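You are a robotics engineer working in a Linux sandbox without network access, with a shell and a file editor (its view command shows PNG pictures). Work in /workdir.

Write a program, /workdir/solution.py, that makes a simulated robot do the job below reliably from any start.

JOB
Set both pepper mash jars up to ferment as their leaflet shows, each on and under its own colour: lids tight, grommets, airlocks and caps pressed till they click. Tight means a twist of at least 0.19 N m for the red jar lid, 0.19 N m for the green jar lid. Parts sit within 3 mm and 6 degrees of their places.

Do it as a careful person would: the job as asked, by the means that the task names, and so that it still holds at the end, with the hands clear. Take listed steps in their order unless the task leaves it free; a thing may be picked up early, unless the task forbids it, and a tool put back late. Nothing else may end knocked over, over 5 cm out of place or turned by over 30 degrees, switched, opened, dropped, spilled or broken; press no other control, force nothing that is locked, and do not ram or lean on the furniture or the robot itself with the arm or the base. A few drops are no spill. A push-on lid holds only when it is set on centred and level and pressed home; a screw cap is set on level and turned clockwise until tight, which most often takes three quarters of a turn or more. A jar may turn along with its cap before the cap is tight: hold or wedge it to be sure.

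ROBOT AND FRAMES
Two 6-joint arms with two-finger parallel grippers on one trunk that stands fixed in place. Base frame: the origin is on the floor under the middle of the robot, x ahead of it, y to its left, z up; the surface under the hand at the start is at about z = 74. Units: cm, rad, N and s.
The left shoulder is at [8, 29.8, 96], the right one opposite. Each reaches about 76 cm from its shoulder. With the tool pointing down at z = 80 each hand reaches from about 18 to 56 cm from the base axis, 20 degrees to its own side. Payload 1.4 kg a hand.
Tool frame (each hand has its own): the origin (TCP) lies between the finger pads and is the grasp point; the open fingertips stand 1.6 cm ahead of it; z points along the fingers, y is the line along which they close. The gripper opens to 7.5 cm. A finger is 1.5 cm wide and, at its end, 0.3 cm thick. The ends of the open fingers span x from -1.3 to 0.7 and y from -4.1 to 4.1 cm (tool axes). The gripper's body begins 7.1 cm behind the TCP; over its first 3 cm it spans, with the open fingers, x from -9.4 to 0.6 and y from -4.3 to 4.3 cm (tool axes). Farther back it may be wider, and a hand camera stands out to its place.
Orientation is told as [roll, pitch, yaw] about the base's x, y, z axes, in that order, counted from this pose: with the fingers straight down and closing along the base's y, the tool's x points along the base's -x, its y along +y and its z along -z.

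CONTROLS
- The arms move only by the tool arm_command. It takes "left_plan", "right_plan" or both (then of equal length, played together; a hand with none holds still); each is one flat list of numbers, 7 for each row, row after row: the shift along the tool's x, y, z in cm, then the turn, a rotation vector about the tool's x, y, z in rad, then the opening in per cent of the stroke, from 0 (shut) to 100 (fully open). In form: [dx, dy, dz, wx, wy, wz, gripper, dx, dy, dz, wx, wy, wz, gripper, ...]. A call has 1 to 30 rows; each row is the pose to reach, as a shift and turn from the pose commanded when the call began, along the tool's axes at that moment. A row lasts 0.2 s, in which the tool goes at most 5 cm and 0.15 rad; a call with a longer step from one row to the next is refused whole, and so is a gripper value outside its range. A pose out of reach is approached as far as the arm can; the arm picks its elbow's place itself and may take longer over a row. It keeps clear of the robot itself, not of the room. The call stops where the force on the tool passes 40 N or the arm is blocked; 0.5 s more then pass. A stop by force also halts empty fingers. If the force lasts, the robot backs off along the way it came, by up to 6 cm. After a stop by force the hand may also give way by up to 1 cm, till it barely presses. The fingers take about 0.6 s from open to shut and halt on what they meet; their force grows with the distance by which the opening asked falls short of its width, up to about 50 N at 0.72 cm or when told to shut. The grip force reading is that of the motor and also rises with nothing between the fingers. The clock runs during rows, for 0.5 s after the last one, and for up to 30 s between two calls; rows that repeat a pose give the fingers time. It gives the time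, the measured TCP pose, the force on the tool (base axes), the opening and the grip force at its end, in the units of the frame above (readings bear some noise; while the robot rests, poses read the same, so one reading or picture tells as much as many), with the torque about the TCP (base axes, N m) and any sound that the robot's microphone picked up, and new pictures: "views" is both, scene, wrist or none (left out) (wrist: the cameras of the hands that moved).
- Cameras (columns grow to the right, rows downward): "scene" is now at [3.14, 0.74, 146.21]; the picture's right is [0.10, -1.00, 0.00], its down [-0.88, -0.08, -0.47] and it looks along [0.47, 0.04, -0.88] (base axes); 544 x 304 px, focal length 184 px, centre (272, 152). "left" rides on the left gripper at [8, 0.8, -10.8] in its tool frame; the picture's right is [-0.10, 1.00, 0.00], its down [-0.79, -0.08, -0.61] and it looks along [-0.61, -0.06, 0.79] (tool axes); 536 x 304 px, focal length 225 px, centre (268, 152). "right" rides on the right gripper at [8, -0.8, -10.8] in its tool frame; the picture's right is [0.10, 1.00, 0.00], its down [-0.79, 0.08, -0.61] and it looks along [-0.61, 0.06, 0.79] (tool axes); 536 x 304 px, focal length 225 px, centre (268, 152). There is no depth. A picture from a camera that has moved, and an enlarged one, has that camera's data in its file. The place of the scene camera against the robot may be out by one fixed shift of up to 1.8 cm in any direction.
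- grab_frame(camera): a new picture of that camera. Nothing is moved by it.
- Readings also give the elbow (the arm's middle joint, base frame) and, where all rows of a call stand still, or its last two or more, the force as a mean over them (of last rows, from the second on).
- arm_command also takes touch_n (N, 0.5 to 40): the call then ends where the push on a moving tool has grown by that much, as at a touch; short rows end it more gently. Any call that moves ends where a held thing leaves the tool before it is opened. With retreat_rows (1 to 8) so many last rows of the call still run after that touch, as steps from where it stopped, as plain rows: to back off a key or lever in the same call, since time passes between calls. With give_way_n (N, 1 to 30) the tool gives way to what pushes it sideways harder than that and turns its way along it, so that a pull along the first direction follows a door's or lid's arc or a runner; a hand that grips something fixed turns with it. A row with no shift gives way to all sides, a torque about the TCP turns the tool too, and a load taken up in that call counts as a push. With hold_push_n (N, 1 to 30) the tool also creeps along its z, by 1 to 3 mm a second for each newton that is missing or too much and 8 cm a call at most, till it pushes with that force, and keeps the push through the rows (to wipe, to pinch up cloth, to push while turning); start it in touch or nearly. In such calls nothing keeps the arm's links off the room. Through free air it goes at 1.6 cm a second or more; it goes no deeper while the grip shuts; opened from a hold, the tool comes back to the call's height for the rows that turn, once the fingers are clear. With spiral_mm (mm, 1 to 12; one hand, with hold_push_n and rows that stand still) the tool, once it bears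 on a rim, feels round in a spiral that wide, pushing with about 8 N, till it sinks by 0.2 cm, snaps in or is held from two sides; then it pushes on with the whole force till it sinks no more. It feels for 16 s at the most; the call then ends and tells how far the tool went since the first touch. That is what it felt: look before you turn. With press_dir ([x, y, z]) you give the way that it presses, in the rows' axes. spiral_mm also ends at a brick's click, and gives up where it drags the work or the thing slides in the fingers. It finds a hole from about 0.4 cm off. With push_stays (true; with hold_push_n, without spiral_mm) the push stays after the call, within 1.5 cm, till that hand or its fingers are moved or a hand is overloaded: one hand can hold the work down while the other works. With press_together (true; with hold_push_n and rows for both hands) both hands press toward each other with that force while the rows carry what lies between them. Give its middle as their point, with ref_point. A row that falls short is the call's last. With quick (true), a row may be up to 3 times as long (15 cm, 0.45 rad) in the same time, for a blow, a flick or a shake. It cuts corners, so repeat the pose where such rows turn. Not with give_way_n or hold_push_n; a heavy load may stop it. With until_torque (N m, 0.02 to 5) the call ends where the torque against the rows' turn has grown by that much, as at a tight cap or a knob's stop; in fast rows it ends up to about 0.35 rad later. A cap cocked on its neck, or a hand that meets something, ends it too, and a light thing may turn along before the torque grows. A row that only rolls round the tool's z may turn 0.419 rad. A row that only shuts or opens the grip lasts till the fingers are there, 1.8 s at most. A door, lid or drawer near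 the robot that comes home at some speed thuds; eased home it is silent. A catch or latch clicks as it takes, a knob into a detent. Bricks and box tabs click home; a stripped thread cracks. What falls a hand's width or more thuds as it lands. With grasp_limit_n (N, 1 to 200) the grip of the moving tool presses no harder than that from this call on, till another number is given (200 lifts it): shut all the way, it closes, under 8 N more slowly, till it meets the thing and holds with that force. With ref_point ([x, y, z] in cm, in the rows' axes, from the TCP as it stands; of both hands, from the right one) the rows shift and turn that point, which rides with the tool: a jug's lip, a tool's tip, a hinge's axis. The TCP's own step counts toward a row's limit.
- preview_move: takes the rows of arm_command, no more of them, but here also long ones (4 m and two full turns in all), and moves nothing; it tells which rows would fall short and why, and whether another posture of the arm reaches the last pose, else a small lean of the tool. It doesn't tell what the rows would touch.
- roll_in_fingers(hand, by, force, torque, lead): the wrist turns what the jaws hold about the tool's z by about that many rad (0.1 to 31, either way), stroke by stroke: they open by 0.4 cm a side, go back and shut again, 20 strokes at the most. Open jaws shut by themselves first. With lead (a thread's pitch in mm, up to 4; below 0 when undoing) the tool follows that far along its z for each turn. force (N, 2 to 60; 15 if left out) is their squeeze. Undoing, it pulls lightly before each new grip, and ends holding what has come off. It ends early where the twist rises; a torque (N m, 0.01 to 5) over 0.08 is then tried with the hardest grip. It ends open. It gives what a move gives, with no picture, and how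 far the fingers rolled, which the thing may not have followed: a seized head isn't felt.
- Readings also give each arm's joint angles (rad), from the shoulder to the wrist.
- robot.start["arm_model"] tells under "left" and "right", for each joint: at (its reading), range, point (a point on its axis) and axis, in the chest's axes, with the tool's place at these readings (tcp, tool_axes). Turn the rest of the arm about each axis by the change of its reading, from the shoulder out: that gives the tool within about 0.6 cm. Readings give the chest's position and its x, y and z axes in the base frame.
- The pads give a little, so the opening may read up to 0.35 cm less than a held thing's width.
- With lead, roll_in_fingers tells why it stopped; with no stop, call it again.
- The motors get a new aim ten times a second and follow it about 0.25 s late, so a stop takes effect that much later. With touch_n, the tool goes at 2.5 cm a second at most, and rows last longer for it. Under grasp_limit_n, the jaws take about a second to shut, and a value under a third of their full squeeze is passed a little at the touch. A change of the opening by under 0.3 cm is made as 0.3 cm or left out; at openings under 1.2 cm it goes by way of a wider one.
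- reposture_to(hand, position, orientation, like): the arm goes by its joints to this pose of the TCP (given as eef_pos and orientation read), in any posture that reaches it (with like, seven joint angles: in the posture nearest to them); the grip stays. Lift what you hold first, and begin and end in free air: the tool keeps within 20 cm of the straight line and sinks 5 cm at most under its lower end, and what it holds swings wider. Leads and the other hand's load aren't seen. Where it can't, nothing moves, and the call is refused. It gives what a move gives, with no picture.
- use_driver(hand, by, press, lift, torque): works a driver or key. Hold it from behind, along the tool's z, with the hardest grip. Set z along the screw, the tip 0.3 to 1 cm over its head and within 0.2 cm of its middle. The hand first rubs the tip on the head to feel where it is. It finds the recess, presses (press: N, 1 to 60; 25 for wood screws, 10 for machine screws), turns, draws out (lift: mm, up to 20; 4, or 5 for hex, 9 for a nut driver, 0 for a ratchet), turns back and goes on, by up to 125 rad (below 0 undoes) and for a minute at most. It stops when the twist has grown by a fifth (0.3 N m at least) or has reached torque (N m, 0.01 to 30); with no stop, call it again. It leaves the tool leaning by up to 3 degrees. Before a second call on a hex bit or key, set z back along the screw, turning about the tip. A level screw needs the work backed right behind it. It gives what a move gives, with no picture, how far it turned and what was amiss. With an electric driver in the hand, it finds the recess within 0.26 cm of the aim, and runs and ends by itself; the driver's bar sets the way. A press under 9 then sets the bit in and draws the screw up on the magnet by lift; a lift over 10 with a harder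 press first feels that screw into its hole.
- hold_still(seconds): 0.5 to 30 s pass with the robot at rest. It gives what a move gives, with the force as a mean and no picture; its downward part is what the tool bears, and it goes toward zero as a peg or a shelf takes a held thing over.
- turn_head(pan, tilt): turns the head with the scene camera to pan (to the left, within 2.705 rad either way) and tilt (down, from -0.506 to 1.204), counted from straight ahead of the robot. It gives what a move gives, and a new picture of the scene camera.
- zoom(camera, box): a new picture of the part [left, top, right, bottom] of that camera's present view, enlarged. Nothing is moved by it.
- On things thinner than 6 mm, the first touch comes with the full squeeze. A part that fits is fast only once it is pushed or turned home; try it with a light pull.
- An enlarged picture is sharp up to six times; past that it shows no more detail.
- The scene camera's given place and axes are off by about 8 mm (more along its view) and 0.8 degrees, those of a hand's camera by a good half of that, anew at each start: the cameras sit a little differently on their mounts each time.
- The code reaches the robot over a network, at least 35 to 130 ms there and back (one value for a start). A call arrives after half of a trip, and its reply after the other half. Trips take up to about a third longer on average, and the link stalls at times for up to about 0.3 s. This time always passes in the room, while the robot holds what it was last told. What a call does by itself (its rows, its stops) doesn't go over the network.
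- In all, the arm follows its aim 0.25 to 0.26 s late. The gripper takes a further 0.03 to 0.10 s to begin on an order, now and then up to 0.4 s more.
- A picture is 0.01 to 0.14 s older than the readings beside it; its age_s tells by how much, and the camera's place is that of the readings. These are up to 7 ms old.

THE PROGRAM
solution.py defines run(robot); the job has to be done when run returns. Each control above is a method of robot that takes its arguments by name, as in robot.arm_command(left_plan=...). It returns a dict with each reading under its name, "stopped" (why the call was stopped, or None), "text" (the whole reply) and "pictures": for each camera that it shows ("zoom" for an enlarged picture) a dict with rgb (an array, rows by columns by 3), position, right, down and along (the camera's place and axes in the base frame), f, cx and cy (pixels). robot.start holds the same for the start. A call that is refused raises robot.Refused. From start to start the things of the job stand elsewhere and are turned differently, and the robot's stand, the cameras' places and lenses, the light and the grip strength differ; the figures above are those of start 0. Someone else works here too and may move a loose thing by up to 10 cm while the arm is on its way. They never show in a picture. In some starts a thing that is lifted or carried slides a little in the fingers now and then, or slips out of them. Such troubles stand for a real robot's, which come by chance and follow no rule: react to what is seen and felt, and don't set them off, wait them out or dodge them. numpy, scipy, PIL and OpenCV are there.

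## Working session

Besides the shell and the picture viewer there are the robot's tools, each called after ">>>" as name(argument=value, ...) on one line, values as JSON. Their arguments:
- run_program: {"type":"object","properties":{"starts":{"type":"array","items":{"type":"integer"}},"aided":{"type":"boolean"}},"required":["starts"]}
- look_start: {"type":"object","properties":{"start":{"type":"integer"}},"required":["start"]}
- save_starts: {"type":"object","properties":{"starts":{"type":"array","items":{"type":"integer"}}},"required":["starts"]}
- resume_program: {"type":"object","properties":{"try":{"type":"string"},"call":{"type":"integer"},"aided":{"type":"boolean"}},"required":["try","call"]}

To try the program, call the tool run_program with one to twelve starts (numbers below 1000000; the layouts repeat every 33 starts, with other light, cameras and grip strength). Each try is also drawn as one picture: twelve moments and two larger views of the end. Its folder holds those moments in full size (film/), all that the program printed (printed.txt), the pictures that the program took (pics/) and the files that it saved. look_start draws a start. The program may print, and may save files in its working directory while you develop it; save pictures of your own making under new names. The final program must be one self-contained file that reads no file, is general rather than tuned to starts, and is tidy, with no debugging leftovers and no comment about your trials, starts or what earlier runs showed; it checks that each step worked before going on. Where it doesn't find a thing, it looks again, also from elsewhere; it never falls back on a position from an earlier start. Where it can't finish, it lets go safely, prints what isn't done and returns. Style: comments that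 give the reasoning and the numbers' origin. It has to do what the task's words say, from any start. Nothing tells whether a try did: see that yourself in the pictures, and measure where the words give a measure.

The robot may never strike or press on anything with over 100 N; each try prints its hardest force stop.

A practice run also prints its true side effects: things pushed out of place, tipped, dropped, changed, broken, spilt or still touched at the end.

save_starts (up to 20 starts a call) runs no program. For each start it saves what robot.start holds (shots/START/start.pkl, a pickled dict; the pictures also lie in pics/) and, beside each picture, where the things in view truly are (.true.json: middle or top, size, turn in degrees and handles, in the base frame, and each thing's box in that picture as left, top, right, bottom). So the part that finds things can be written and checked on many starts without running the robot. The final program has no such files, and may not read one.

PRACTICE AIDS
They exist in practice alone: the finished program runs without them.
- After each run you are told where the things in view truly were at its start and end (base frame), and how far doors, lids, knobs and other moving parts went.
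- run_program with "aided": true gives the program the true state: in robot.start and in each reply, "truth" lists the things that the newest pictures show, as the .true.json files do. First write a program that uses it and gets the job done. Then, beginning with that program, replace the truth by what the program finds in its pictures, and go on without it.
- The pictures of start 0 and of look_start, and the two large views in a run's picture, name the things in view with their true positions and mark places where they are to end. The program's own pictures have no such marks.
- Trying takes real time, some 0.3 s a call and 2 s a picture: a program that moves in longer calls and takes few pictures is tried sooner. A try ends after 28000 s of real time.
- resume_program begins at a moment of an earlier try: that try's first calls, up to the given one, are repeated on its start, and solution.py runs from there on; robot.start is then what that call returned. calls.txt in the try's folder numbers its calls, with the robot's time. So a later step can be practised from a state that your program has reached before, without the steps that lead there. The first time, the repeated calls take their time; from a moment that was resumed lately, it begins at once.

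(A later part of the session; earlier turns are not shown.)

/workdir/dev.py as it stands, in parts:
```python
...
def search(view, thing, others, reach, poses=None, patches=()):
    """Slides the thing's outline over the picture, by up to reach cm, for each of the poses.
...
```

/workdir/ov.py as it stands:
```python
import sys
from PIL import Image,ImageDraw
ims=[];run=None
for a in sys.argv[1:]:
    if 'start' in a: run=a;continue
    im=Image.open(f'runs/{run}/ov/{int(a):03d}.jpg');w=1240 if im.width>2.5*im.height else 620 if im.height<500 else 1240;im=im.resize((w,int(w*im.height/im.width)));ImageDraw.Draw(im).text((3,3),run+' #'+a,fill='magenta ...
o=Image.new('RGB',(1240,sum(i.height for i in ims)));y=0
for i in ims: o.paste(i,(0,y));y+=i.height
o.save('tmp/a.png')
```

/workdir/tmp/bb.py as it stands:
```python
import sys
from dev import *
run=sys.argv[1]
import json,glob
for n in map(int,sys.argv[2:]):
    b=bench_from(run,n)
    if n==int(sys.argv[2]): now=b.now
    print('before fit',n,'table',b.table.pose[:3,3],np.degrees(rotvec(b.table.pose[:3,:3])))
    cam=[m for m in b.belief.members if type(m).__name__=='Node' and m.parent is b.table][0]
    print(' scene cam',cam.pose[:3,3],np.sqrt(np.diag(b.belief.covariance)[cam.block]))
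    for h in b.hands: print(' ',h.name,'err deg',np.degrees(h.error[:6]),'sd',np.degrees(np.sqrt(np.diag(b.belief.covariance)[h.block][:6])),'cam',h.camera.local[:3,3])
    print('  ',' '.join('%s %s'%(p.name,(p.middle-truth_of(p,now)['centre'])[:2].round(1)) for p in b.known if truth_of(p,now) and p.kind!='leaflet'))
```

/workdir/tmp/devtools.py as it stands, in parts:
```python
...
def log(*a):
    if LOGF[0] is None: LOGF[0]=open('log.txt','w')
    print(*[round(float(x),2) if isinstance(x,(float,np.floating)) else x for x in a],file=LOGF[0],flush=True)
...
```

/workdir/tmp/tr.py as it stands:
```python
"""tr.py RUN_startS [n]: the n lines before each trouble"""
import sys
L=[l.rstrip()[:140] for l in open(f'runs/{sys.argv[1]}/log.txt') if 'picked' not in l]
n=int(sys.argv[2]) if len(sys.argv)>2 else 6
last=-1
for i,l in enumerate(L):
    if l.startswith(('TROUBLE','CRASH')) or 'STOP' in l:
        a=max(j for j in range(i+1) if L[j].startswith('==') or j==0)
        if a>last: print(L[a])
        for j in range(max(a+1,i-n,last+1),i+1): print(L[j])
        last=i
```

```bash
cd /workdir && cat tmp/devtools.py; ./py tmp/bb.py 027_start17 10 13 14 15 17 33 37 38 44 58 66 87 119 | cut -c1-260
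```

```text
import pickle,time,os
from PIL import Image,ImageDraw
np.set_printoptions(precision=2,suppress=True,linewidth=200)
KIND={'jar stand':'stand','airlock rack':'rack','jar lid':'lid','grommet':'grommet','airlock cap':'cap','airlock bell':'bell','glass weight':'weight','mash jar':'jar','airlock':'airlock','airlock leaflet':'leaflet'}
def true_list(ts):
    out=[]
    for t in ts:
        n=t['name'];col=None
        for c in ('red','green','white'):
            if n.startswith(c+' '): n=n[len(c)+1:];col=c if c!='white' else None
        k=KIND[n];R=turn(2,np.radians(t['yaw']))
        if k=='leaflet':
            R=turn(2,np.radians(wrap(t['yaw']+90,180)));P=frame(R@turn(1,np.radians(30)),np.r_[t['centre'][:2],74]-R[:,0]*9.65)
        elif t['tilt']>45:
            R=R@turn(1,-np.pi/2);P=frame(R,np.array(t['centre'])-R@SHAPES[k].middle)
        else: P=frame(R,[t['centre'][0],t['centre'][1],t['foot_top_z'][0]])
        out.append((k,col,P))
    return out
def draw(view,things,scale=2,gam=0.6,others=None):
    im=Image.fromarray((255*(view.rgb/255.)**gam).astype(np.uint8)).resize((int(view.width*scale),int(view.height*scale)),Image.BICUBIC);d=ImageDraw.Draw(im)
    for t in things:
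        l,_=visible_edges(view,t,things if others is None else others,6/view.scale(t))
        for u in (view.project(carry(t.pose,l))+0.5)*scale: d.ellipse([u[0]-1,u[1]-1,u[0]+.5,u[1]+.5],fill='yellow')
    for c in cv2.findContours(view.covered,cv2.RETR_LIST,cv2.CHAIN_APPROX_SIMPLE)[0]:
        if len(c)>2: d.polygon([tuple(u) for u in (c[:,0]+.5)*scale],outline='cyan')
    return im
def TP(p,yaw=0,tilt=0): return tool_pose(p,np.radians(yaw),np.radians(tilt))
class Fake:
    def __init__(s,start): s.start=start
def fake_bench(start,T,extent=None):
    b=Bench.__new__(Bench);b.robot=Fake(start);b.belief=Belief();b.hands=[Hand(b.robot,b.belief,n) for n in SIDE];b.table=Node(b.belief,None,np.eye(4),np.zeros(6));b.random=np.random.default_rng(0)
    b.parts=b.known=[Thing(b.table,k,c,P,spread(.1,.02,.1,1)) for k,c,P in T];b.extent=extent;b.stand=[p for p in b.parts if p.kind=='stand'][0];b.furnish()
    for h in b.hands: h.read_angles=solve(parked(h),h.side)[0];h.aim=h.read=parked(h);h.nudge(np.zeros(12))
    return b
LOGF=[None]
def log(*a):
    if LOGF[0] is None: LOGF[0]=open('log.txt','w')
    print(*[round(float(x),2) if isinstance(x,(float,np.floating)) else x for x in a],file=LOGF[0],flush=True)
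class Spy:
    """Wraps the robot: keeps the newest truth, logs unusual lines."""
    def __init__(s,robot):
        s.r=robot;s.start=robot.start;s.last=robot.start;s.clock=0;s.calls=0;s.now=[];SPY[0]=s
        import sys,types
        m=sys.modules['dev']=types.ModuleType('dev');m.__dict__.update(globals())
        for v in globals().values():
            if isinstance(v,type) and v.__module__==Spy.__init__.__globals__['__name__']: v.__module__='dev'
    def __reduce_ex__(s,p): return (Fake,(None,))
    def __getattr__(s,n):
        f=getattr(s.r,n)
        def g(**k):
            r=f(**k);s.calls+=1
            if 'clock' in r: s.last=r;s.clock=r['clock']
            if isinstance(r.get('truth'),list): s.now=r['truth']
            if r.get('heard'): log('   [%.0f] heard'%s.clock,r['heard'])
            if r.get('stopped'): log('   [%.0f] STOP'%s.clock,r['stopped'])
            return r
        return g
SPY=[None]
def truth_of(thing,now=None):
    c=[]
    for t in now or getattr(SPY[0],'now',[]):
        n=t['name'];col=None
        for x in ('red','green','white'):
            if n.startswith(x+' '): n=n[len(x)+1:];col=x if x!='white' else None
        if KIND[n]==thing.kind and col==thing.colour: c.append(t)
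    return min(c,key=lambda t:np.linalg.norm(t['centre']-thing.middle)) if c else None
_fit=fit;NV=[0]
def fit(views,things,scenery,focus=None):
    if not SPY[0]: return _fit(views,things,scenery,focus)
    import gzip
    NV[0]+=1;os.makedirs('ov',exist_ok=True);sm=[v.__dict__.pop('smooth') for v in views]
    with gzip.open('ov/%03d.pkl'%NV[0],'wb',1) as f: pickle.dump((views,things,scenery,getattr(SPY[0],'now',[])),f)
    for v,x in zip(views,sm): v.smooth=x
    m=_fit(views,things,scenery,focus)
    ims=[draw(v,[t for t in things if 'finger' not in t.kind or t.parent is v.camera.parent],1 if v.width>600 else 1.4,others=scenery) for v in [views[0]]+[v for v in views[1:2] if v.camera is not views[0].camera]]
    o=Image.new('RGB',(sum(i.width for i in ims),ims[0].height))
    for k,i in enumerate(ims): o.paste(i,(k*ims[0].width,0))
    o.save('ov/%03d.jpg'%NV[0],quality=85)
    return m
def load_fit(run,n):
    import gzip
    views,things,scenery,now=pickle.load(gzip.open(f'runs/{run}/ov/{n:03d}.pkl'))
    for v in views: v.smooth=cv2.GaussianBlur(v.rgb.astype(np.float32),(0,0),.8)
    for t in views[0].camera.belief.members:
        if isinstance(t,Thing):
            if t.kind in SHAPES and t.kind not in ('top','walls','plate'): t.shape=SHAPES[t.kind]
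    return views,things,scenery,now
_send=Hand.send
def send(s,aims,**o):
    a0,r0=solve(s.aim,s.side)[0],s.read_angles
    try: return _send(s,aims,**o)
    finally:
        if SPY[0]:
            r=SPY[0].last
            with open('moves.pkl','ab') as f: pickle.dump(dict(t=SPY[0].clock,n=NV[0],side=s.side,a0=a0,r0=r0,aims=np.array(aims),read=s.read_angles,F=r[s.name+'_contact_force'],M=r[s.name+'_moment'],held=s.held and s.held.kind,gap=s.gap,who=[f.name for f in __import__('traceback').extract_stack()[-4:-1]]),f)
Hand.send=send
def load_moves(run):
    f=open(f'runs/{run}/moves.pkl','rb');o=[]
    while f.peek(1): o.append(pickle.load(f))
    return o
def bench_from(run,n):
    views,things,scenery,now=load_fit(run,n);b=Bench.__new__(Bench);b.belief=views[0].camera.belief;M=b.belief.members;b.random=np.random.default_rng(0)
    b.hands=[m for m in M if isinstance(m,Hand)];T=[m for m in M if isinstance(m,Thing)];b.parts=[t for t in T if (t.kind,t.colour) in PARTS];b.known=[t for t in scenery if t in b.parts]
    b.top,b.walls,b.plate=[[t for t in T if t.kind==k][-1] for k in ('top','walls','plate')];b.table=b.top.parent;b.extent=b.top.shape.boxes[0][:,:2];b.views=views;b.now=now;b.stand=[p for p in b.parts if p.kind=='stand'][0];b.to_come=[t for t in T if t.kind=='finished jar'][-2:]
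    return b
def part_of(b,name): return [p for p in b.parts if p.name==name]
before fit 10 table [-1.02 -1.65  0.  ] [-0.    0.   -0.09]
 scene cam [  3.    -0.55 146.34] [0.01 0.01 0.12 0.   0.   0.  ]
  left err deg [-0.57  0.82 -1.28  0.11 -1.72 -1.37] sd [0.37 0.23 0.26 0.26 0.19 0.38] cam [  7.94   0.75 -10.67]
  right err deg [-0.86 -0.49  0.09 -0.14 -0.53  2.55] sd [0.21 0.61 0.76 0.35 0.23 0.44] cam [  7.6   -0.75 -10.08]
   stand [ 0.9 -0.4] red lid [ 0.8 -0.2] green lid [ 0.8 -0.3] red cap [ 0.6 -0.2] green cap [ 0.6 -0.3] red jar [ 1.5 -0.1] green jar [ 0.5 -0.5] red grommet [ 1.1 -0.1] green grommet [ 0.6 -0.5] red airlock [ 0.9 -0.2] green airlock [ 0.5 -0.3] weight [ 0.8 
before fit 13 table [-0.55 -1.54 -0.  ] [0.   0.   0.69]
 scene cam [  3.46  -0.38 146.19] [0.01 0.01 0.11 0.   0.   0.  ]
  left err deg [-1.69  0.76 -1.2   0.02 -1.72 -1.59] sd [0.17 0.17 0.25 0.25 0.18 0.34] cam [  7.93   0.78 -10.67]
  right err deg [-0.58  1.74 -2.64  0.58 -0.89  2.29] sd [0.18 0.21 0.3  0.24 0.18 0.36] cam [  7.64  -0.75 -10.04]
   stand [1.2 0.6] red lid [1.  0.6] green lid [1.1 0.5] red cap [0.9 0.4] green cap [1.1 0.4] red jar [1.4 1. ] green jar [1.2 0.3] red grommet [1.  0.7] green grommet [1.3 0.3] red airlock [0.9 0.6] green airlock [1.1 0.4] weight [0.8 0.5] weight [1.5 0.4] b
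before fit 14 table [-0.55 -1.54 -0.  ] [0.   0.   0.69]
 scene cam [  3.46  -0.38 146.19] [0.01 0.01 0.11 0.   0.   0.  ]
  left err deg [-1.68  0.76 -1.2   0.02 -1.72 -1.58] sd [0.17 0.17 0.25 0.25 0.18 0.34] cam [  7.93   0.78 -10.67]
  right err deg [-0.58  1.74 -2.65  0.58 -0.89  2.29] sd [0.18 0.21 0.3  0.24 0.18 0.36] cam [  7.64  -0.75 -10.04]
   stand [1.2 0.6] red lid [1.  0.6] green lid [1.1 0.5] red cap [0.9 0.4] green cap [1.1 0.4] red jar [1.5 1.1] green jar [1.2 0.3] red grommet [1.  0.7] green grommet [1.3 0.3] red airlock [0.9 0.6] green airlock [1.1 0.4] weight [0.8 0.5] weight [1.5 0.4] b
before fit 15 table [-0.56 -1.55 -0.  ] [0.  0.  0.7]
 scene cam [  3.45  -0.39 146.19] [0.01 0.01 0.11 0.   0.   0.  ]
  left err deg [-1.67  0.75 -1.19  0.02 -1.71 -1.55] sd [0.16 0.17 0.24 0.25 0.18 0.33] cam [  7.93   0.79 -10.67]
  right err deg [-0.58  1.74 -2.64  0.58 -0.89  2.28] sd [0.18 0.21 0.3  0.24 0.18 0.36] cam [  7.64  -0.75 -10.04]
   stand [1.2 0.6] red lid [1.  0.6] green lid [1.1 0.5] red cap [0.9 0.4] green cap [1.1 0.4] red jar [-15.2 -32.4] green jar [1.2 0.3] red grommet [1.  0.7] green grommet [1.3 0.3] red airlock [0.9 0.6] green airlock [1.1 0.5] weight [0.8 0.5] weight [1.5 0.
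before fit 17 table [-0.57 -1.55  0.  ] [-0.    0.    0.71]
 scene cam [  3.44  -0.39 146.17] [0.01 0.01 0.1  0.   0.   0.  ]
  left err deg [-1.62  0.72 -1.09  0.   -1.72 -1.51] sd [0.15 0.16 0.23 0.24 0.18 0.31] cam [  7.93   0.79 -10.67]
  right err deg [-0.59  1.74 -2.64  0.58 -0.89  2.26] sd [0.17 0.2  0.28 0.24 0.18 0.36] cam [  7.64  -0.75 -10.04]
   stand [1.2 0.6] red lid [1.  0.6] green lid [1.  0.5] red cap [0.9 0.4] green cap [1.1 0.4] red jar [-15.  -32.4] green jar [1.2 0.3] red grommet [1.  0.7] green grommet [1.2 0.3] red airlock [0.9 0.6] green airlock [1.1 0.4] weight [0.8 0.5] weight [1.5 0.
before fit 33 table [-0.53 -1.57 -0.  ] [ 0.   -0.    0.76]
 scene cam [  3.48  -0.4  146.18] [0.01 0.01 0.09 0.   0.   0.  ]
  left err deg [-1.6   0.66 -0.99  0.02 -1.73 -1.48] sd [0.13 0.14 0.22 0.23 0.18 0.3 ] cam [  7.93   0.79 -10.68]
  right err deg [-0.56  1.74 -2.62  0.57 -0.9   2.25] sd [0.17 0.18 0.25 0.23 0.18 0.35] cam [  7.64  -0.75 -10.04]
   stand [1.1 0.6] red lid [0.9 0.6] green lid [1.  0.5] red cap [0.9 0.4] green cap [1.  0.4] red jar [-15.3 -32.3] green jar [1.1 0.3] red grommet [0.9 0.8] green grommet [1.2 0.3] red airlock [0.8 0.6] green airlock [1.1 0.4] weight [0.7 0.5] weight [1.4 0.
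before fit 37 table [-0.53 -1.55  0.  ] [ 0.   -0.    0.79]
 scene cam [  3.48  -0.39 146.2 ] [0.01 0.01 0.09 0.   0.   0.  ]
  left err deg [-1.65  0.61 -0.91  0.06 -1.76 -1.55] sd [0.13 0.13 0.21 0.22 0.17 0.29] cam [  7.93   0.79 -10.68]
  right err deg [-0.54  1.77 -2.65  0.59 -0.9   2.24] sd [0.17 0.18 0.24 0.23 0.18 0.35] cam [  7.64  -0.75 -10.04]
   stand [1.1 0.6] red lid [0.9 0.6] green lid [1.  0.5] red cap [0.8 0.5] green cap [1.  0.5] red jar [-15.  -32.4] green jar [1.1 0.3] red grommet [0.9 0.8] green grommet [1.2 0.4] red airlock [0.8 0.6] green airlock [1.1 0.5] weight [0.7 0.5] weight [1.4 0.
before fit 38 table [-0.53 -1.55  0.  ] [ 0.   -0.    0.79]
 scene cam [  3.48  -0.38 146.2 ] [0.01 0.01 0.09 0.   0.   0.  ]
  left err deg [-1.66  0.62 -0.91  0.06 -1.76 -1.56] sd [0.13 0.13 0.21 0.22 0.17 0.29] cam [  7.93   0.79 -10.68]
  right err deg [-0.54  1.77 -2.66  0.59 -0.9   2.24] sd [0.17 0.18 0.24 0.23 0.18 0.35] cam [  7.64  -0.75 -10.04]
   stand [1.1 0.6] red lid [0.9 0.6] green lid [1.  0.5] red cap [0.8 0.5] green cap [1.  0.5] red jar [-15.3 -32.2] green jar [1.1 0.3] red grommet [0.9 0.8] green grommet [1.2 0.4] red airlock [0.8 0.6] green airlock [1.1 0.5] weight [0.7 0.5] weight [1.4 0.
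before fit 44 table [-0.53 -1.55  0.  ] [ 0.   -0.    0.79]
 scene cam [  3.48  -0.38 146.19] [0.01 0.01 0.09 0.   0.   0.  ]
  left err deg [-1.68  0.6  -0.93  0.07 -1.76 -1.57] sd [0.13 0.13 0.21 0.22 0.18 0.28] cam [  7.93   0.79 -10.68]
  right err deg [-0.52  1.75 -2.62  0.57 -0.9   2.25] sd [0.17 0.18 0.24 0.23 0.18 0.35] cam [  7.64  -0.75 -10.04]
   stand [1.1 0.6] red lid [0.9 0.6] green lid [1.  0.5] red cap [0.8 0.5] green cap [1.  0.5] red jar [-15.3 -32.3] green jar [1.1 0.3] red grommet [0.8 0.8] green grommet [1.2 0.4] red airlock [0.8 0.6] green airlock [1.  0.5] weight [0.7 0.5] weight [1.4 0.
before fit 58 table [-0.48 -1.65  0.  ] [ 0.   -0.    0.83]
 scene cam [  3.53  -0.48 146.16] [0.01 0.01 0.08 0.   0.   0.  ]
  left err deg [-1.64  0.67 -0.95  0.03 -1.8  -1.68] sd [0.11 0.12 0.2  0.19 0.15 0.27] cam [  7.92   0.75 -10.69]
  right err deg [-0.58  1.77 -2.57  0.52 -0.94  2.2 ] sd [0.16 0.17 0.23 0.22 0.18 0.35] cam [  7.65  -0.76 -10.04]
   stand [1.  0.8] red lid [0.9 0.6] green lid [0.9 0.5] red cap [0.8 0.4] green cap [1.  0.4] red jar [-15.4 -32.2] green jar [20.1 32.3] red grommet [0.8 0.8] green grommet [1.2 0.4] red airlock [0.8 0.6] green airlock [1.  0.5] weight [0.7 0.5] weight [1.4 
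before fit 66 table [-0.53 -1.62  0.  ] [ 0.   -0.    0.72]
 scene cam [  3.48  -0.46 146.16] [0.01 0.01 0.08 0.   0.   0.  ]
  left err deg [-1.55  0.65 -0.94  0.02 -1.86 -1.7 ] sd [0.1  0.11 0.18 0.17 0.14 0.26] cam [  7.92   0.73 -10.69]
  right err deg [-0.57  1.57 -2.54  0.57 -0.9   2.34] sd [0.11 0.13 0.21 0.2  0.17 0.3 ] cam [  7.63  -0.78 -10.04]
   stand [0.9 0.7] red lid [0.8 0.5] green lid [0.9 0.5] red cap [0.8 0.4] green cap [0.9 0.4] red jar [-15.5 -32.2] green jar [20.  32.1] red grommet [0.8 0.7] green grommet [1.1 0.3] red airlock [0.8 0.5] green airlock [0.9 0.4] weight [0.7 0.4] weight [-1.3
before fit 87 table [-0.53 -1.63  0.  ] [ 0.   -0.    0.71]
 scene cam [  3.48  -0.47 146.15] [0.01 0.01 0.07 0.   0.   0.  ]
  left err deg [-1.48  0.65 -0.95 -0.15 -1.84 -1.54] sd [0.09 0.09 0.14 0.14 0.12 0.24] cam [  7.91   0.76 -10.7 ]
  right err deg [-0.6   1.51 -2.43  0.53 -1.01  2.22] sd [0.09 0.11 0.18 0.19 0.15 0.29] cam [  7.64  -0.75 -10.03]
   stand [0.9 0.7] red lid [ 10.9 -18.9] green lid [0.8 0.4] red cap [0.7 0.3] green cap [0.9 0.4] red jar [-15.6 -32.2] green jar [20.  32.1] red grommet [0.8 0.6] green grommet [1.  0.3] red airlock [0.7 0.4] green airlock [0.9 0.4] weight [ 21.5 -17.4] weig
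before fit 119 table [-0.55 -1.63 -0.  ] [ 0.   -0.    0.72]
 scene cam [  3.46  -0.47 146.13] [0.01 0.01 0.07 0.   0.   0.  ]
  left err deg [-1.54  0.81 -0.88 -0.09 -1.92 -1.61] sd [0.08 0.09 0.14 0.13 0.11 0.22] cam [  7.92   0.73 -10.71]
  right err deg [-0.55  1.39 -2.24  0.46 -1.04  2.18] sd [0.09 0.1  0.17 0.18 0.15 0.29] cam [  7.64  -0.73 -10.03]
   stand [0.9 0.6] red lid [ 10.7 -19. ] green lid [0.8 0.4] red cap [0.7 0.3] green cap [0.8 0.4] red jar [-15.6 -32.2] green jar [20.  32.1] red grommet [0.7 0.6] green grommet [1.  0.3] red airlock [0.7 0.4] green airlock [0.8 0.4] weight [ 21.5 -17.4] weig
```

```bash
cd /workdir && cat > tmp/err.py <<'EOF'
import re,sys,glob,numpy as np
from collections import defaultdict
E=defaultdict(list)
for run in sys.argv[1:]:
  for d in sorted(glob.glob(f'runs/{run}_start*')):
    kind=None
    for l in open(d+'/log.txt'):
        m=re.match(r'== (\w+) (\w+)',l)
        if m: col,kind=m.groups()
        m=re.search(r'look t(\d+) est \[(.*?)\] z (\S+) tilt (\S+) \| true \[(.*?)\] z (\S+).*#(\d+) met (\S+) (\S+)',l)
        if m:
            e=np.array(m[2].split(),float)-np.array(m[5].split(),float)
            E[kind].append((np.linalg.norm(e),float(m[3])-float(m[6]),float(m[8]),float(m[9]),d[5:],int(m[7]),col))
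for k,v in E.items():
    a=np.array([x[:4] for x in v]);print(k,len(a),'err q50/90/99',np.quantile(a[:,0],[.5,.9,.99]).round(2),'dz',a[:,1].mean().round(2),a[:,1].std().round(2),'met',np.quantile(a[:,2],[.02,.1,.5]).round(2),'host',np.quantile(a[:,3],[.02,.1,.5]).round(2))
    bad=defaultdict(list)
    for x in v:
        if x[0]>0.25: bad[x[4],x[6]].append(x[5])
    print('   ',{f'{a[0]}{a[1][0]}':(b[0],len(b)) for a,b in bad.items()})
EOF
./py tmp/err.py 026 027
```

```text
jar 232 err q50/90/99 [0.09 0.21 0.84] dz 0.07 0.07 met [0.33 0.44 0.6 ] host [0.43 0.65 0.8 ]
    {'026_start10g': (27, 3), '027_start15g': (34, 1), '027_start17r': (15, 14)}
weight 251 err q50/90/99 [0.08 0.15 0.43] dz 0.15 0.06 met [0.58 0.66 0.73] host [0.34 0.4  0.53]
    {'027_start17r': (63, 8)}
lid 453 err q50/90/99 [0.04 0.22 0.4 ] dz 0.01 0.07 met [0.73 0.82 0.9 ] host [0.32 0.39 0.52]
    {'027_start17r': (85, 42)}
grommet 202 err q50/90/99 [0.04 0.09 0.14] dz 0.07 0.06 met [0.44 0.6  0.88] host [0.77 0.82 0.88]
    {}
airlock 162 err q50/90/99 [0.06 0.1  0.15] dz -0.08 0.04 met [0.7  0.75 0.83] host [0.82 0.84 0.9 ]
    {}
bell 130 err q50/90/99 [0.06 0.11 0.17] dz -0.0 0.03 met [-1.   -1.    0.89] host [0.63 0.71 0.82]
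    {}
cap 195 err q50/90/99 [0.05 0.09 0.12] dz 0.01 0.06 met [0.59 0.8  0.88] host [0.66 0.77 0.87]
    {}
```

```bash
cd /workdir && ./py ov.py 027_start17 13 14 15 49
```

```text
(no output)
```

View /workdir/tmp/a.png

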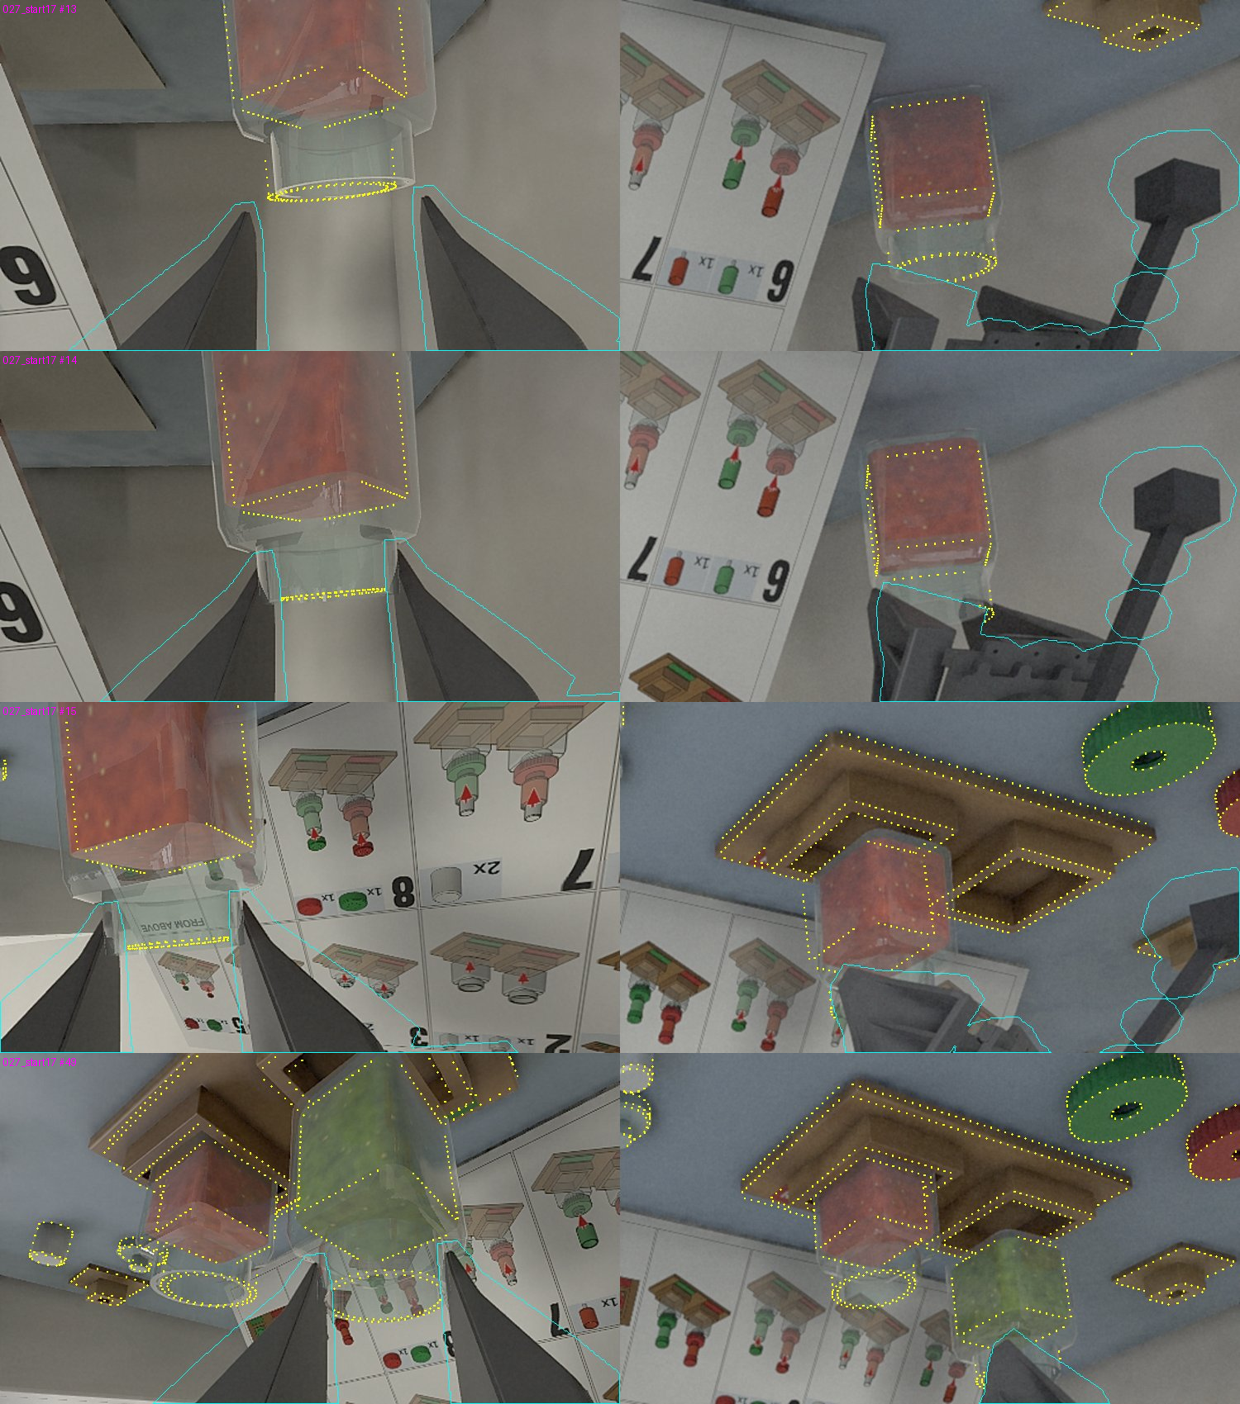

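```bash
cd /workdir && for s in 9 33 34 40 44; do echo "--- $s"; python3 tmp/tr.py 027_start$s 4 | cut -c1-190; done; grep -n -B6 -A3 "fingers missed" runs/027_start17/log.txt | cut -c1-190
```

```text
--- 9
== green jar t72 call 60
  pick green jar [ 51.56 -25.99  78.57] right [ 0.91 40.    0.    0.91] #18
TROUBLE the green jar is not where it should be #20 call 69 ['bring', 'fetch', 'pick_up', 'pick_up', 'see', 'see']
--- 33
== aside red grommet t37 call 24
  pick red grommet [37.93 22.05 74.75] left [0.61 0.   0.   1.  ] #10
    second look #13 [np.float32(0.28)]
TROUBLE no room for the left hand #13
== red grommet t572 call 529
  pick red grommet [34.42 19.8  74.75] left [ 0.98 25.    0.    1.  ] #80
TROUBLE the red grommet is not where it should be #82 call 536 ['bring', 'fetch', 'pick_up', 'pick_up', 'see', 'see']
--- 34
== green grommet t583 call 535
  pick green grommet [65.76 -6.15 74.75] right [ 0.91 45.    0.    1.  ] #83
TROUBLE the green grommet is not where it should be #86 call 546 ['bring', 'fetch', 'pick_up', 'pick_up', 'see', 'see']
--- 40
== red jar t36 call 24
  pick red jar [37.62 42.03 78.58] left [ 0.91 35.    0.    1.  ] #10
TROUBLE the red jar is not where it should be #12 call 30 ['bring', 'fetch', 'pick_up', 'pick_up', 'see', 'see']
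== red grommet t580 call 512
  pick red grommet [39.98 46.4  74.75] left [ 0.73 45.    0.    1.  ] #79
TROUBLE the red grommet is not where it should be #81 call 517 ['bring', 'fetch', 'pick_up', 'pick_up', 'see', 'see']
== green airlock t796 call 691
  pick green airlock [38.55 -2.26 75.68] left [  0.96 -90.     0.     1.  ] #116
  pick green airlock [ 28.42 -11.51  75.69] left [  0.97 -90.     0.     1.  ] #121
  pick green airlock [31.7  32.05 75.69] left [ 0.95 70.    0.    1.  ] #126
    SLID #131 [ -1.17  -0.     2.21   0.   -23.88  -0.  ]
TROUBLE the green airlock has slid in the fingers #131 call 760 ['bring', 'fetch', 'pick_up', 'pick_up', 'see', 'see']
--- 44
== green grommet t789 call 749
    push 8 z 1.35
    push 17 z 1.33
    push 22 z 1.32
   [844] heard snap
   [844] STOP stopped in row 12 (right hand): the arm was blocked (hand on something outside); the commanded pose is now the measured one
== green cap t1213 call 1143
  pick green cap [ 67.39 -15.28  74.71] right [ 0.49 45.    0.    0.89] #169
TROUBLE the hand can't get at the place of the green cap #173 call 1165 ['bring', 'choose_spin']
226-   [1021] heard snap
227-    push 17 z 1.16
228-  look t1023 est [0.   0.02] z 1.36 tilt 0.5 | true [0. 0.] z 1.20 tilt 0/0 #172 met 0.67 0.95
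229-== red airlock t1023 call 977
230-  pick red airlock [46.81 30.68 75.68] left [ 0.53 75.    0.    1.  ] #172
231-    second look #175 [np.float32(0.38)]
232:TROUBLE the fingers missed the red airlock #176 call 996 ['bring', 'fetch', 'pick_up', 'pick_up', 'close_on', 'close_on']
233-survey #178 t1049 missing []
234-== red airlock t1049 call 1005
235-  pick red airlock [44.96 30.99 75.68] left [ 0.97 75.    0.    1.  ] #178
236:TROUBLE the fingers missed the red airlock #181 call 1020 ['bring', 'fetch', 'pick_up', 'pick_up', 'close_on', 'close_on']
237-survey #183 t1075 missing []
238-== red airlock t1075 call 1029
239-  pick red airlock [40.85 29.54 75.69] left [ 1.38 70.    0.    1.  ] #183
```

```bash
cd /workdir && cat src/i_grips.py src/f_survey.py
```

```text
# ---------------------------------------------------------------------------
# Choosing a hand and a grip that suit both the part's place and its goal
# ---------------------------------------------------------------------------

SPINS = np.radians(np.arange(0, 360, 6))
LEANS = np.arange(0, 81, 5)


class Grip:
    """A way to hold a part across its axis, at several leans of the fingers against that axis.

    Where the part stands, the fingertips are at the given height over its bottom. Where it
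    lies, they pinch that height of its axis and reach past it by depth; they close level but
    for one of the rolls, and square to the axis but for one of the skews.
    """

    def __init__(self, width, squeeze, height, leans=LEANS, depth=None, rolls=(), skews=(0,), room=1.7):
        self.width, self.squeeze, self.height, self.opening = width, squeeze, height, min(width + room, FULL_GAP)
        self.leans, self.lying = np.radians(leans), depth is not None
        self.rolls, self.skews = np.radians(np.r_[0, rolls, np.negative(rolls)]), np.radians(skews)
        self.holds = tool_pose(np.zeros(3), 0.0, self.leans)  # the tool's poses in the part's frame
        self.holds[:, :3, 3] = height * UP - self.holds[:, :3, :3] @ PINCH
        tips = carry(self.holds, finger_points(0).reshape(-1, 3))
        if self.lying:
            side = np.sign(self.leans)
            self.holds[:, 0, 3] += side * (depth - (side[:, None] * tips[..., 0]).max(1))
        else:
            self.holds[:, 2, 3] += height - tips[..., 2].min(1)

    def tools(self, pose, any_turn=False):
        """The tool's poses on a part at that pose, by lean and by turn about the part's axis.

        A part that is yet to be put there can have any turn, so fewer poses stand for all.
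        """
        if abs(pose[2, 2]) > 0.7:
            return spun(pose, SPINS[::3] if any_turn else SPINS) @ self.holds[:, None]
        level = np.arctan2(-pose[2, 1], -pose[2, 0])  # its x then points down, and the fingers close level
        tools = spun(pose, level + np.pi * (self.leans < 0)[:, None] + self.rolls) @ self.holds[:, None]
        if any_turn:
            return tools[:, :1]
        return np.concatenate([nudged(tools, np.r_[np.zeros(5), skew], carry(pose, self.height * UP)) for skew in self.skews], 1)


# The first grip of each list also serves to fit the part; the others only draw it nearer.
# The fingertips stay clear of the table, of the lid under a grommet and of the shoulders of a
# jar. Rubber and thin parts get a light squeeze; the full one flattens a grommet to half its width.
STANDING = {"jar": [Grip(4.84, 50, 7.65)], "weight": [Grip(1.44, 30, 1.25)], "lid": [Grip(5.56, 50, 0.5)],
            "grommet": [Grip(2.38, 3, 0.72)], "airlock": [Grip(3.38, 45, 4.7)], "bell": [Grip(2.22, 15, 2.05)],
            "cap": [Grip(3.94, 20, 0.5)]}
# An airlock that lies across the arm's reach or by a wall needs fingers that close aslant. The
# table leaves room for that if they go less deep, and most at the stem.
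ACROSS = np.r_[np.arange(45, 156, 5), -np.arange(45, 156, 5)]
LYING = {"airlock": [Grip(3.38, 45, 4.6, ACROSS, depth=1.25, rolls=[10]),
                     Grip(3.38, 45, 4.45, ACROSS, depth=0.55, rolls=[8, 16, 23], room=1.2),
                     Grip(0.94, 30, 0.7, np.r_[-155:-59:5, 120:156:5], depth=0.55, rolls=[12, 24, 34, 42, 50]),
                     Grip(3.38, 45, 4.45, ACROSS, depth=0.55, rolls=[8, 14], skews=[-30, -20, 20, 30], room=2.6)]}


def grips_for(part):
    return (STANDING if part.pose[2, 2] > 0.7 else LYING)[part.kind]


def spun(pose, spins):
    return pose @ frame(turn(2, spins))


def ease(bench, hand, tools, opening, spare, limit=600):
    """How well the arm takes each of the tool poses: 1 is with ease, under 0 not at all."""
    flat = tools.reshape(-1, 4, 4)
    q, margin = hand.reach(flat)
    # Past the limits, the wrist should not be bent far aside and the fingers should close level.
    score = np.minimum((margin - 0.04) / 0.25, 1) * (1 - 0.15 * (q[:, 4] - np.pi / 2) ** 2 - 0.02 * q[:, 5] ** 2)
    score *= 1 - 0.8 * np.abs(flat[:, 2, 1])
    score[(flat[:, 2] @ np.c_[finger_points(opening).reshape(-1, 3), np.ones(96)].T).min(1) < TABLE_Z + 0.1] = -1
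    chosen = np.flatnonzero(score > 0)
    for some in np.array_split(chosen, len(chosen) // limit + 1) if len(chosen) else ():
        room = bench.clearance(hand, q[some], opening, spare)
        score[some] = np.where(room > 0.15, score[some] * (np.minimum(room / 1.5, 1) * 0.9 + 0.1 * room / FAR), room - 0.15)
    return score.reshape(tools.shape[:-2])


def seat_ease(bench, hand, grip, seat):
    """The ease of each lean and spin at the seat and just above it."""
    spare = bench.stack(seat.host)
    score = np.minimum(*(ease(bench, hand, grip.tools(seat.at(height)), grip.opening, spare)
                         for height in (seat.release, seat.mouth + 1.5)))
    if seat.kind == "lid":  # it is turned on at once, clockwise
        score = np.min([np.roll(score, steps, 1) for steps in range(7)], 0)
    return np.where(score > 0, score * lean_ease(grip), score)


def lean_ease(grip):
    """A moderate lean shows the camera most and loads the wrist least. From 77 degrees on, the lid hides the grommet."""
    best = np.radians(50 if grip.lying else 22)
    return np.where((grip.leans < 0) | (grip.leans > np.radians(76)), -1, 1 - 0.35 * (grip.leans - best) ** 2)[:, None]


def pick_ease(bench, part):
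    spare = [bench.top] + bench.stack(part)
    return max(ease(bench, hand, grip.tools(part.pose), grip.opening, spare).max()
               for grip in grips_for(part) for hand in bench.hands)


def free_spots(bench, part):
    """Poses in which the part could be put down on the table."""
    low, high = bench.extent
    poses = resting_poses(part.kind)[::3 if part.kind == "airlock" else 99]
    radius = np.linalg.norm(carry(poses[0], part.shape.skin())[:, :2], axis=1).max()
    points = level_grid(low + 6, np.minimum(high - 5, (72, 99)), 4.0).reshape(-1, 3) + UP
    for other in bench.known:
        if other is not part:
            points = points[other.shape.distance(carry(inverse(other.pose), points)) > radius + 1.2]
    return (frame(p=points * [1, 1, 0])[:, None] @ poses).reshape(-1, 4, 4)


def both(a, b):
    """The ease of two poses that are both needed."""
    return np.where(np.minimum(a, b) > 0, 0.8 * np.minimum(a, b) + 0.2 * np.maximum(a, b), 0)


def plan_move(bench, part, seat, shun=0.0):
    """Gives a hand, a grip, the tool's pose in the part's frame, and where to put the part down
    first, if at all. Without a seat, the part is only to be set aside.
    With shun, chance has that much of a say, so that a new try differs."""
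    def for_hands(tools, grip):
        return np.array([ease(bench, hand, tools, grip.opening, spare) for hand in bench.hands])

    def at_spots(grip):
        with bench.imagine(more=[] if seat else bench.to_come):
            return np.moveaxis(for_hands(np.array([grip.tools(pose, True) for pose in spots]), grip).max(3), 1, 0)

    spare, grips = [bench.top] + bench.stack(part), grips_for(part)
    seats = np.array([seat_ease(bench, hand, grips[0], seat) if seat else lean_ease(grips[0]) for hand in bench.hands])
    if not seat:
        onward = 0.0
    elif part.kind == "jar":  # square, so it fits its pocket in four ways only
        onward = np.max([np.roll(seats, quarter * len(SPINS) // 4, 2) for quarter in range(4)], 0)
    else:
        onward = seats.max(2, keepdims=True)
    score = both(for_hands(grips[0].tools(part.pose), grips[0]), onward)
    best, grip, spot = score.max(), grips[0], None
    if best < 0.4:
        spots = free_spots(bench, part)
        spots = spots[np.linalg.norm(carry(spots, [part.pivot])[:, 0] - part.middle, axis=1) > (0 if seat else 10)]
        again = at_spots(grips[0])
        then = both(again, seats.max(2)).max((1, 2))
        # Where no one stop will do, any stop that gives the next plan much choice is a gain.
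        gain = then + 0.02 * (again > 0.3).mean((1, 2))
        for rank, way in enumerate(grips):
            pick = for_hands(way.tools(part.pose), way)
            if pick.max() > 0 and best < 0.6 * 0.7 ** rank:
                stop = at_spots(way) if rank else again
                worth = both(both(pick.max(2), stop).max((1, 2)), gain) * np.where(then > 0, 0.6, 0.01) * 0.7 ** rank
                if worth.max() > best:
                    best, at = worth.max(), np.argmax(worth)
                    score, grip, spot = both(pick, stop[at][..., None]), way, spots[at]
    if score.max() <= 0:
        raise Trouble(f"the {part.name} is out of reach")
    score = score * (1 + shun * bench.random.random(score.shape))
    side, lean, spin = np.unravel_index(np.argmax(score), score.shape)
    plan_move.last = (score.max(), np.degrees(grip.leans[lean]), grips.index(grip), seats.max())
    return bench.hands[side], grip, inverse(part.pose) @ grip.tools(part.pose)[lean, spin], spot


# ---------------------------------------------------------------------------
# Finding the table and the things on it
# ---------------------------------------------------------------------------

# Tints as log(red / green) and log(blue / green) less those of the bare table, which takes out
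# the light and the camera's cast, and how far a pixel may differ. Measured in scene pictures.
TINTS = {
    "leaflet": (0.13, -0.13, 0.07), "stand": (0.42, -0.5, 0.15), "rack": (0.38, -0.5, 0.13),
    "weight": (-0.01, -0.11, 0.05), "bell": (0.1, -0.08, 0.05), "stem": (0.12, -0.09, 0.05),
    "red jar": (0.56, -0.13, 0.24), "green jar": (-0.05, -0.42, 0.2),
    "red airlock": (0.9, -0.21, 0.35), "green airlock": (-0.38, -0.52, 0.27),
    "red": (1.25, -0.22, 0.25), "green": (-0.64, -0.72, 0.18),
}
# Where a thing shows a tint that isn't simply that of its core: the main tint comes first.
# The labels tell the stand's ends apart, and the white stem those of an airlock.
PATCHES = {
    "jar": [(None, block(0, 0, 2.0, 2.0, 1.0, 5.2))],
    "airlock": [(None, block(0, 0, 0.8, 0.8, 2.8, 6.2)), ("stem", block(0, 0, 0.1, 0.1, 0.3, 1.1))],
    "stand": [(None, block(0, POCKET_Y, 10.5, 3.0, 1.0, 1.0)), ("red", block(-POCKET_X, -4.8, 3.2, 0.1, 1.0, 1.0)),
              ("green", block(POCKET_X, -4.8, 3.2, 0.1, 1.0, 1.0))],
}
FOUND = 0.3  # the least score of a search that knew nothing of the thing's place


def stitch(tiles):
    """One picture from enlarged parts of one view."""
    cx, cy = max(tile["cx"] for tile in tiles), max(tile["cy"] for tile in tiles)
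    corners = np.rint([(cy - tile["cy"], cx - tile["cx"]) for tile in tiles]).astype(int)
    height, width = tiles[0]["rgb"].shape[:2]
    rgb = np.zeros((*(corners.max(0) + (height, width)), 3), np.uint8)
    for (top, left), tile in zip(corners, tiles):
        rgb[top:top + height, left:left + width] = tile["rgb"]
    return dict(tiles[0], rgb=rgb, cx=cx, cy=cy)


def level_grid(low, high, step):
    return np.stack(np.meshgrid(np.arange(low[0], high[0], step), np.arange(low[1], high[1], step),
                                [TABLE_Z], indexing="ij"), -1)[:, :, 0]


def tints(view, low, high):
    """Each pixel's tint against the table, which fills most of the rectangle."""
    logs = np.log(view.smooth + 4)
    tint = logs[..., [0, 2]] - logs[..., [1, 1]]
    pixels = view.project(level_grid(low, high, 0.5))
    shown = view.inside(pixels) & (view.sample(pixels, view.covered) == 0)
    return tint - np.median(view.sample(pixels, tint)[shown], 0) if shown.any() else tint


def likeness(view, tint, name):
    """How well each pixel suits one of the TINTS, from 0 to 1."""
    *wanted, tolerance = TINTS[name]
    return np.exp(-0.5 * ((tint - np.float32(wanted)) ** 2).sum(-1) / tolerance ** 2) * (view.covered == 0)


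def table_extent(view):
    """The low and the high corner of the table top, which is bluer than the walls and the floor.

    A rim of the table's size finds it to 2 cm, and then each edge is found by itself.
    """
    step, band = 0.25, 12
    grid = level_grid((5, -55), (115, 75), step)
    beyond_plate = np.maximum(grid, (18, -99, 0))  # the robot's own plate is blue too
    tint = view.sample(view.project(beyond_plate), tints(view, (40, -15), (60, 35)))
    top = np.clip(tint[..., 1] - tint[..., 0], -0.2, 0)
    size = np.rint(np.divide(TABLE_SIZE, step)).astype(int)
    rim = np.pad(np.pad(np.zeros(size - 2 * band, np.float32), band, constant_values=1), band, constant_values=-1)
    score = cv2.matchTemplate(top, rim - rim.mean(), cv2.TM_CCORR)
    low = np.array(np.unravel_index(np.argmax(score), score.shape)) + band
    corners = np.array([low, low + size])
    for axis in (0, 1):
        strip = np.moveaxis(top, axis, 0)[:, low[1 - axis]:low[1 - axis] + size[1 - axis]]
        rise = np.gradient(cv2.GaussianBlur(strip, (0, 0), 1.5).mean(1))
        for corner, sign in zip(corners, (1, -1)):
            corner[axis] += np.argmax(sign * rise[corner[axis] - band:corner[axis] + band]) - band
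    return grid[tuple(corners.T)][:, :2]


def silhouette(view, thing, grow=0):
    mask = np.zeros((view.height, view.width), np.uint8)
    if view.depth(thing.middle) > thing.shape.size:
        pixels = np.clip(view.project(carry(thing.pose, thing.shape.skin())), -20000, 20000)
        cv2.fillConvexPoly(mask, cv2.convexHull(pixels.astype(np.int32)), 1)
    return cv2.dilate(mask, np.ones((2 * grow + 1, 2 * grow + 1))) > 0


def resting_poses(kind):
    """The ways in which a thing stands or lies at the start, its middle over the origin."""
    shape = SHAPES[kind]
    yaws = {"stand": np.arange(0, 360, 3), "rack": np.arange(0, 90, 10), "jar": np.arange(0, 90, 7.5),
            "airlock": np.arange(0, 360, 10)}.get(kind, [0])
    tilt = np.pi / 2 * (kind == "airlock")
    poses = frame(turn(2, np.radians(yaws)) @ turn(1, tilt))
    poses[:, :3, 3] = -poses[:, :3, :3] @ shape.middle
    poses[:, 2, 3] = TABLE_Z - (shape.skin() @ poses[0, 2, :3]).min()
    return poses


def find_leaflet(view, tint, extent):
    """It has the tint of the walls, so it is told by the two corners of its foot."""
    grid = level_grid(extent[0] + 2, extent[1] - 2, 0.25)
    white = (view.sample(view.project(grid), likeness(view, tint, "leaflet")) > 0.3).astype(np.uint8)
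    _, labels, sizes, _ = cv2.connectedComponentsWithStats(cv2.morphologyEx(white, cv2.MORPH_OPEN, np.ones((4, 4))))
    if len(sizes) < 2:
        return None
    sheet = labels == 1 + np.argmax(sizes[1:, cv2.CC_STAT_AREA])
    a, b = (grid[sheet][np.argmin(grid[sheet] @ (1, s * 0.5, 0))] for s in (1, -1))
    columns = np.flatnonzero((grid[0, :, 1] > a[1] + 1) & (grid[0, :, 1] < b[1] - 1) & sheet.any(0))
    if len(columns) < 100:
        return None
    # Things that stand before the foot hide pieces of it.
    foot = grid[np.argmax(sheet[:, columns], 0), columns, :2].astype(np.float32)
    dx, dy, x, y = cv2.fitLine(foot, cv2.DIST_WELSCH, 0.3, 0.01, 0.01).ravel()
    middle = (a[1] + b[1]) / 2
    return frame(turn(2, -np.arctan(dx / dy)) @ turn(1, LEAFLET_LEAN), (x + (middle - y) * dx / dy, middle, TABLE_Z))


def seeds(patches, grid, thing):
    """Places for the thing's middle, from a map of how well the table's colours suit it."""
    radius, long = 0.45 * thing.shape.size / 0.25, int(5 * thing.shape.size / 0.25) | 1
    blurred = cv2.GaussianBlur(patches, (0, 0), radius)
    # Strips of wall along the table's edges run on, while the patch of a thing ends.
    peaks = blurred - np.maximum(*(cv2.morphologyEx(blurred, cv2.MORPH_OPEN, np.ones(size)) for size in ((1, long), (long, 1))))
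    for _ in range(2 if thing.kind == "stand" else 12):
        row, column = np.unravel_index(np.argmax(peaks), peaks.shape)
        if peaks[row, column] > 0.05:
            cv2.circle(peaks, (int(column), int(row)), int(2.5 * radius), 0, -1)
            yield grid[row, column, :2]


def locate(view, tint, extent, thing, known, poses):
    """Looks all over the table for the thing. Gives the score and the pose of the best find."""
    core = thing.pivot + 0.5 * (np.array([thing.shape.low, thing.shape.high]) - thing.pivot)
    own = thing.name if thing.name in TINTS else thing.colour
    patches = [(likeness(view, tint, name or own), lattice(*box), 0.5 if name else 0.0)
               for name, box in PATCHES.get(thing.kind, [(None, core)])]
    free = patches[0][0].copy()
    for other in known:
        free[silhouette(view, other, 2)] *= 0.5 if other.kind == "jar" and thing.kind != "airlock" else 0.0
    height = carry(poses[0], thing.pivot)[2]
    grid = level_grid(extent[0] - 1, extent[1] + 1, 0.25)
    grid[..., 2] = height
    pixels = view.project(grid)
    best, start = (0.0, None), thing.local
    for seed in seeds(view.sample(pixels, free) * view.inside(pixels) * (view.depth(grid) > 3), grid, thing):
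        for reach in (min(0.9 * thing.shape.size, 7.0), 1.5):  # once more, as the perspective has changed
            thing.pose = shift(*seed) @ poses[0]
            score, pose, slide = search(view, thing, known, reach, shift(*seed) @ poses, patches)
            seed = view.on_plane(view.project(carry(pose, thing.pivot)) + slide, height)[:2]
            thing.pose = shift(*seed - carry(pose, thing.pivot)[:2]) @ pose
            if score < 0.5 * max(best[0], FOUND):
                break
        points = carry(thing.pose, lattice(*core))
        on_table = (extent[0] < seed).all() and (seed < extent[1] + 0.5).all()
        if score > best[0] and on_table and all(other.shape.distance(carry(inverse(other.pose), points)).min() > 0 for other in known):
            best = (score, thing.pose)
    thing.local = start
    return best
```

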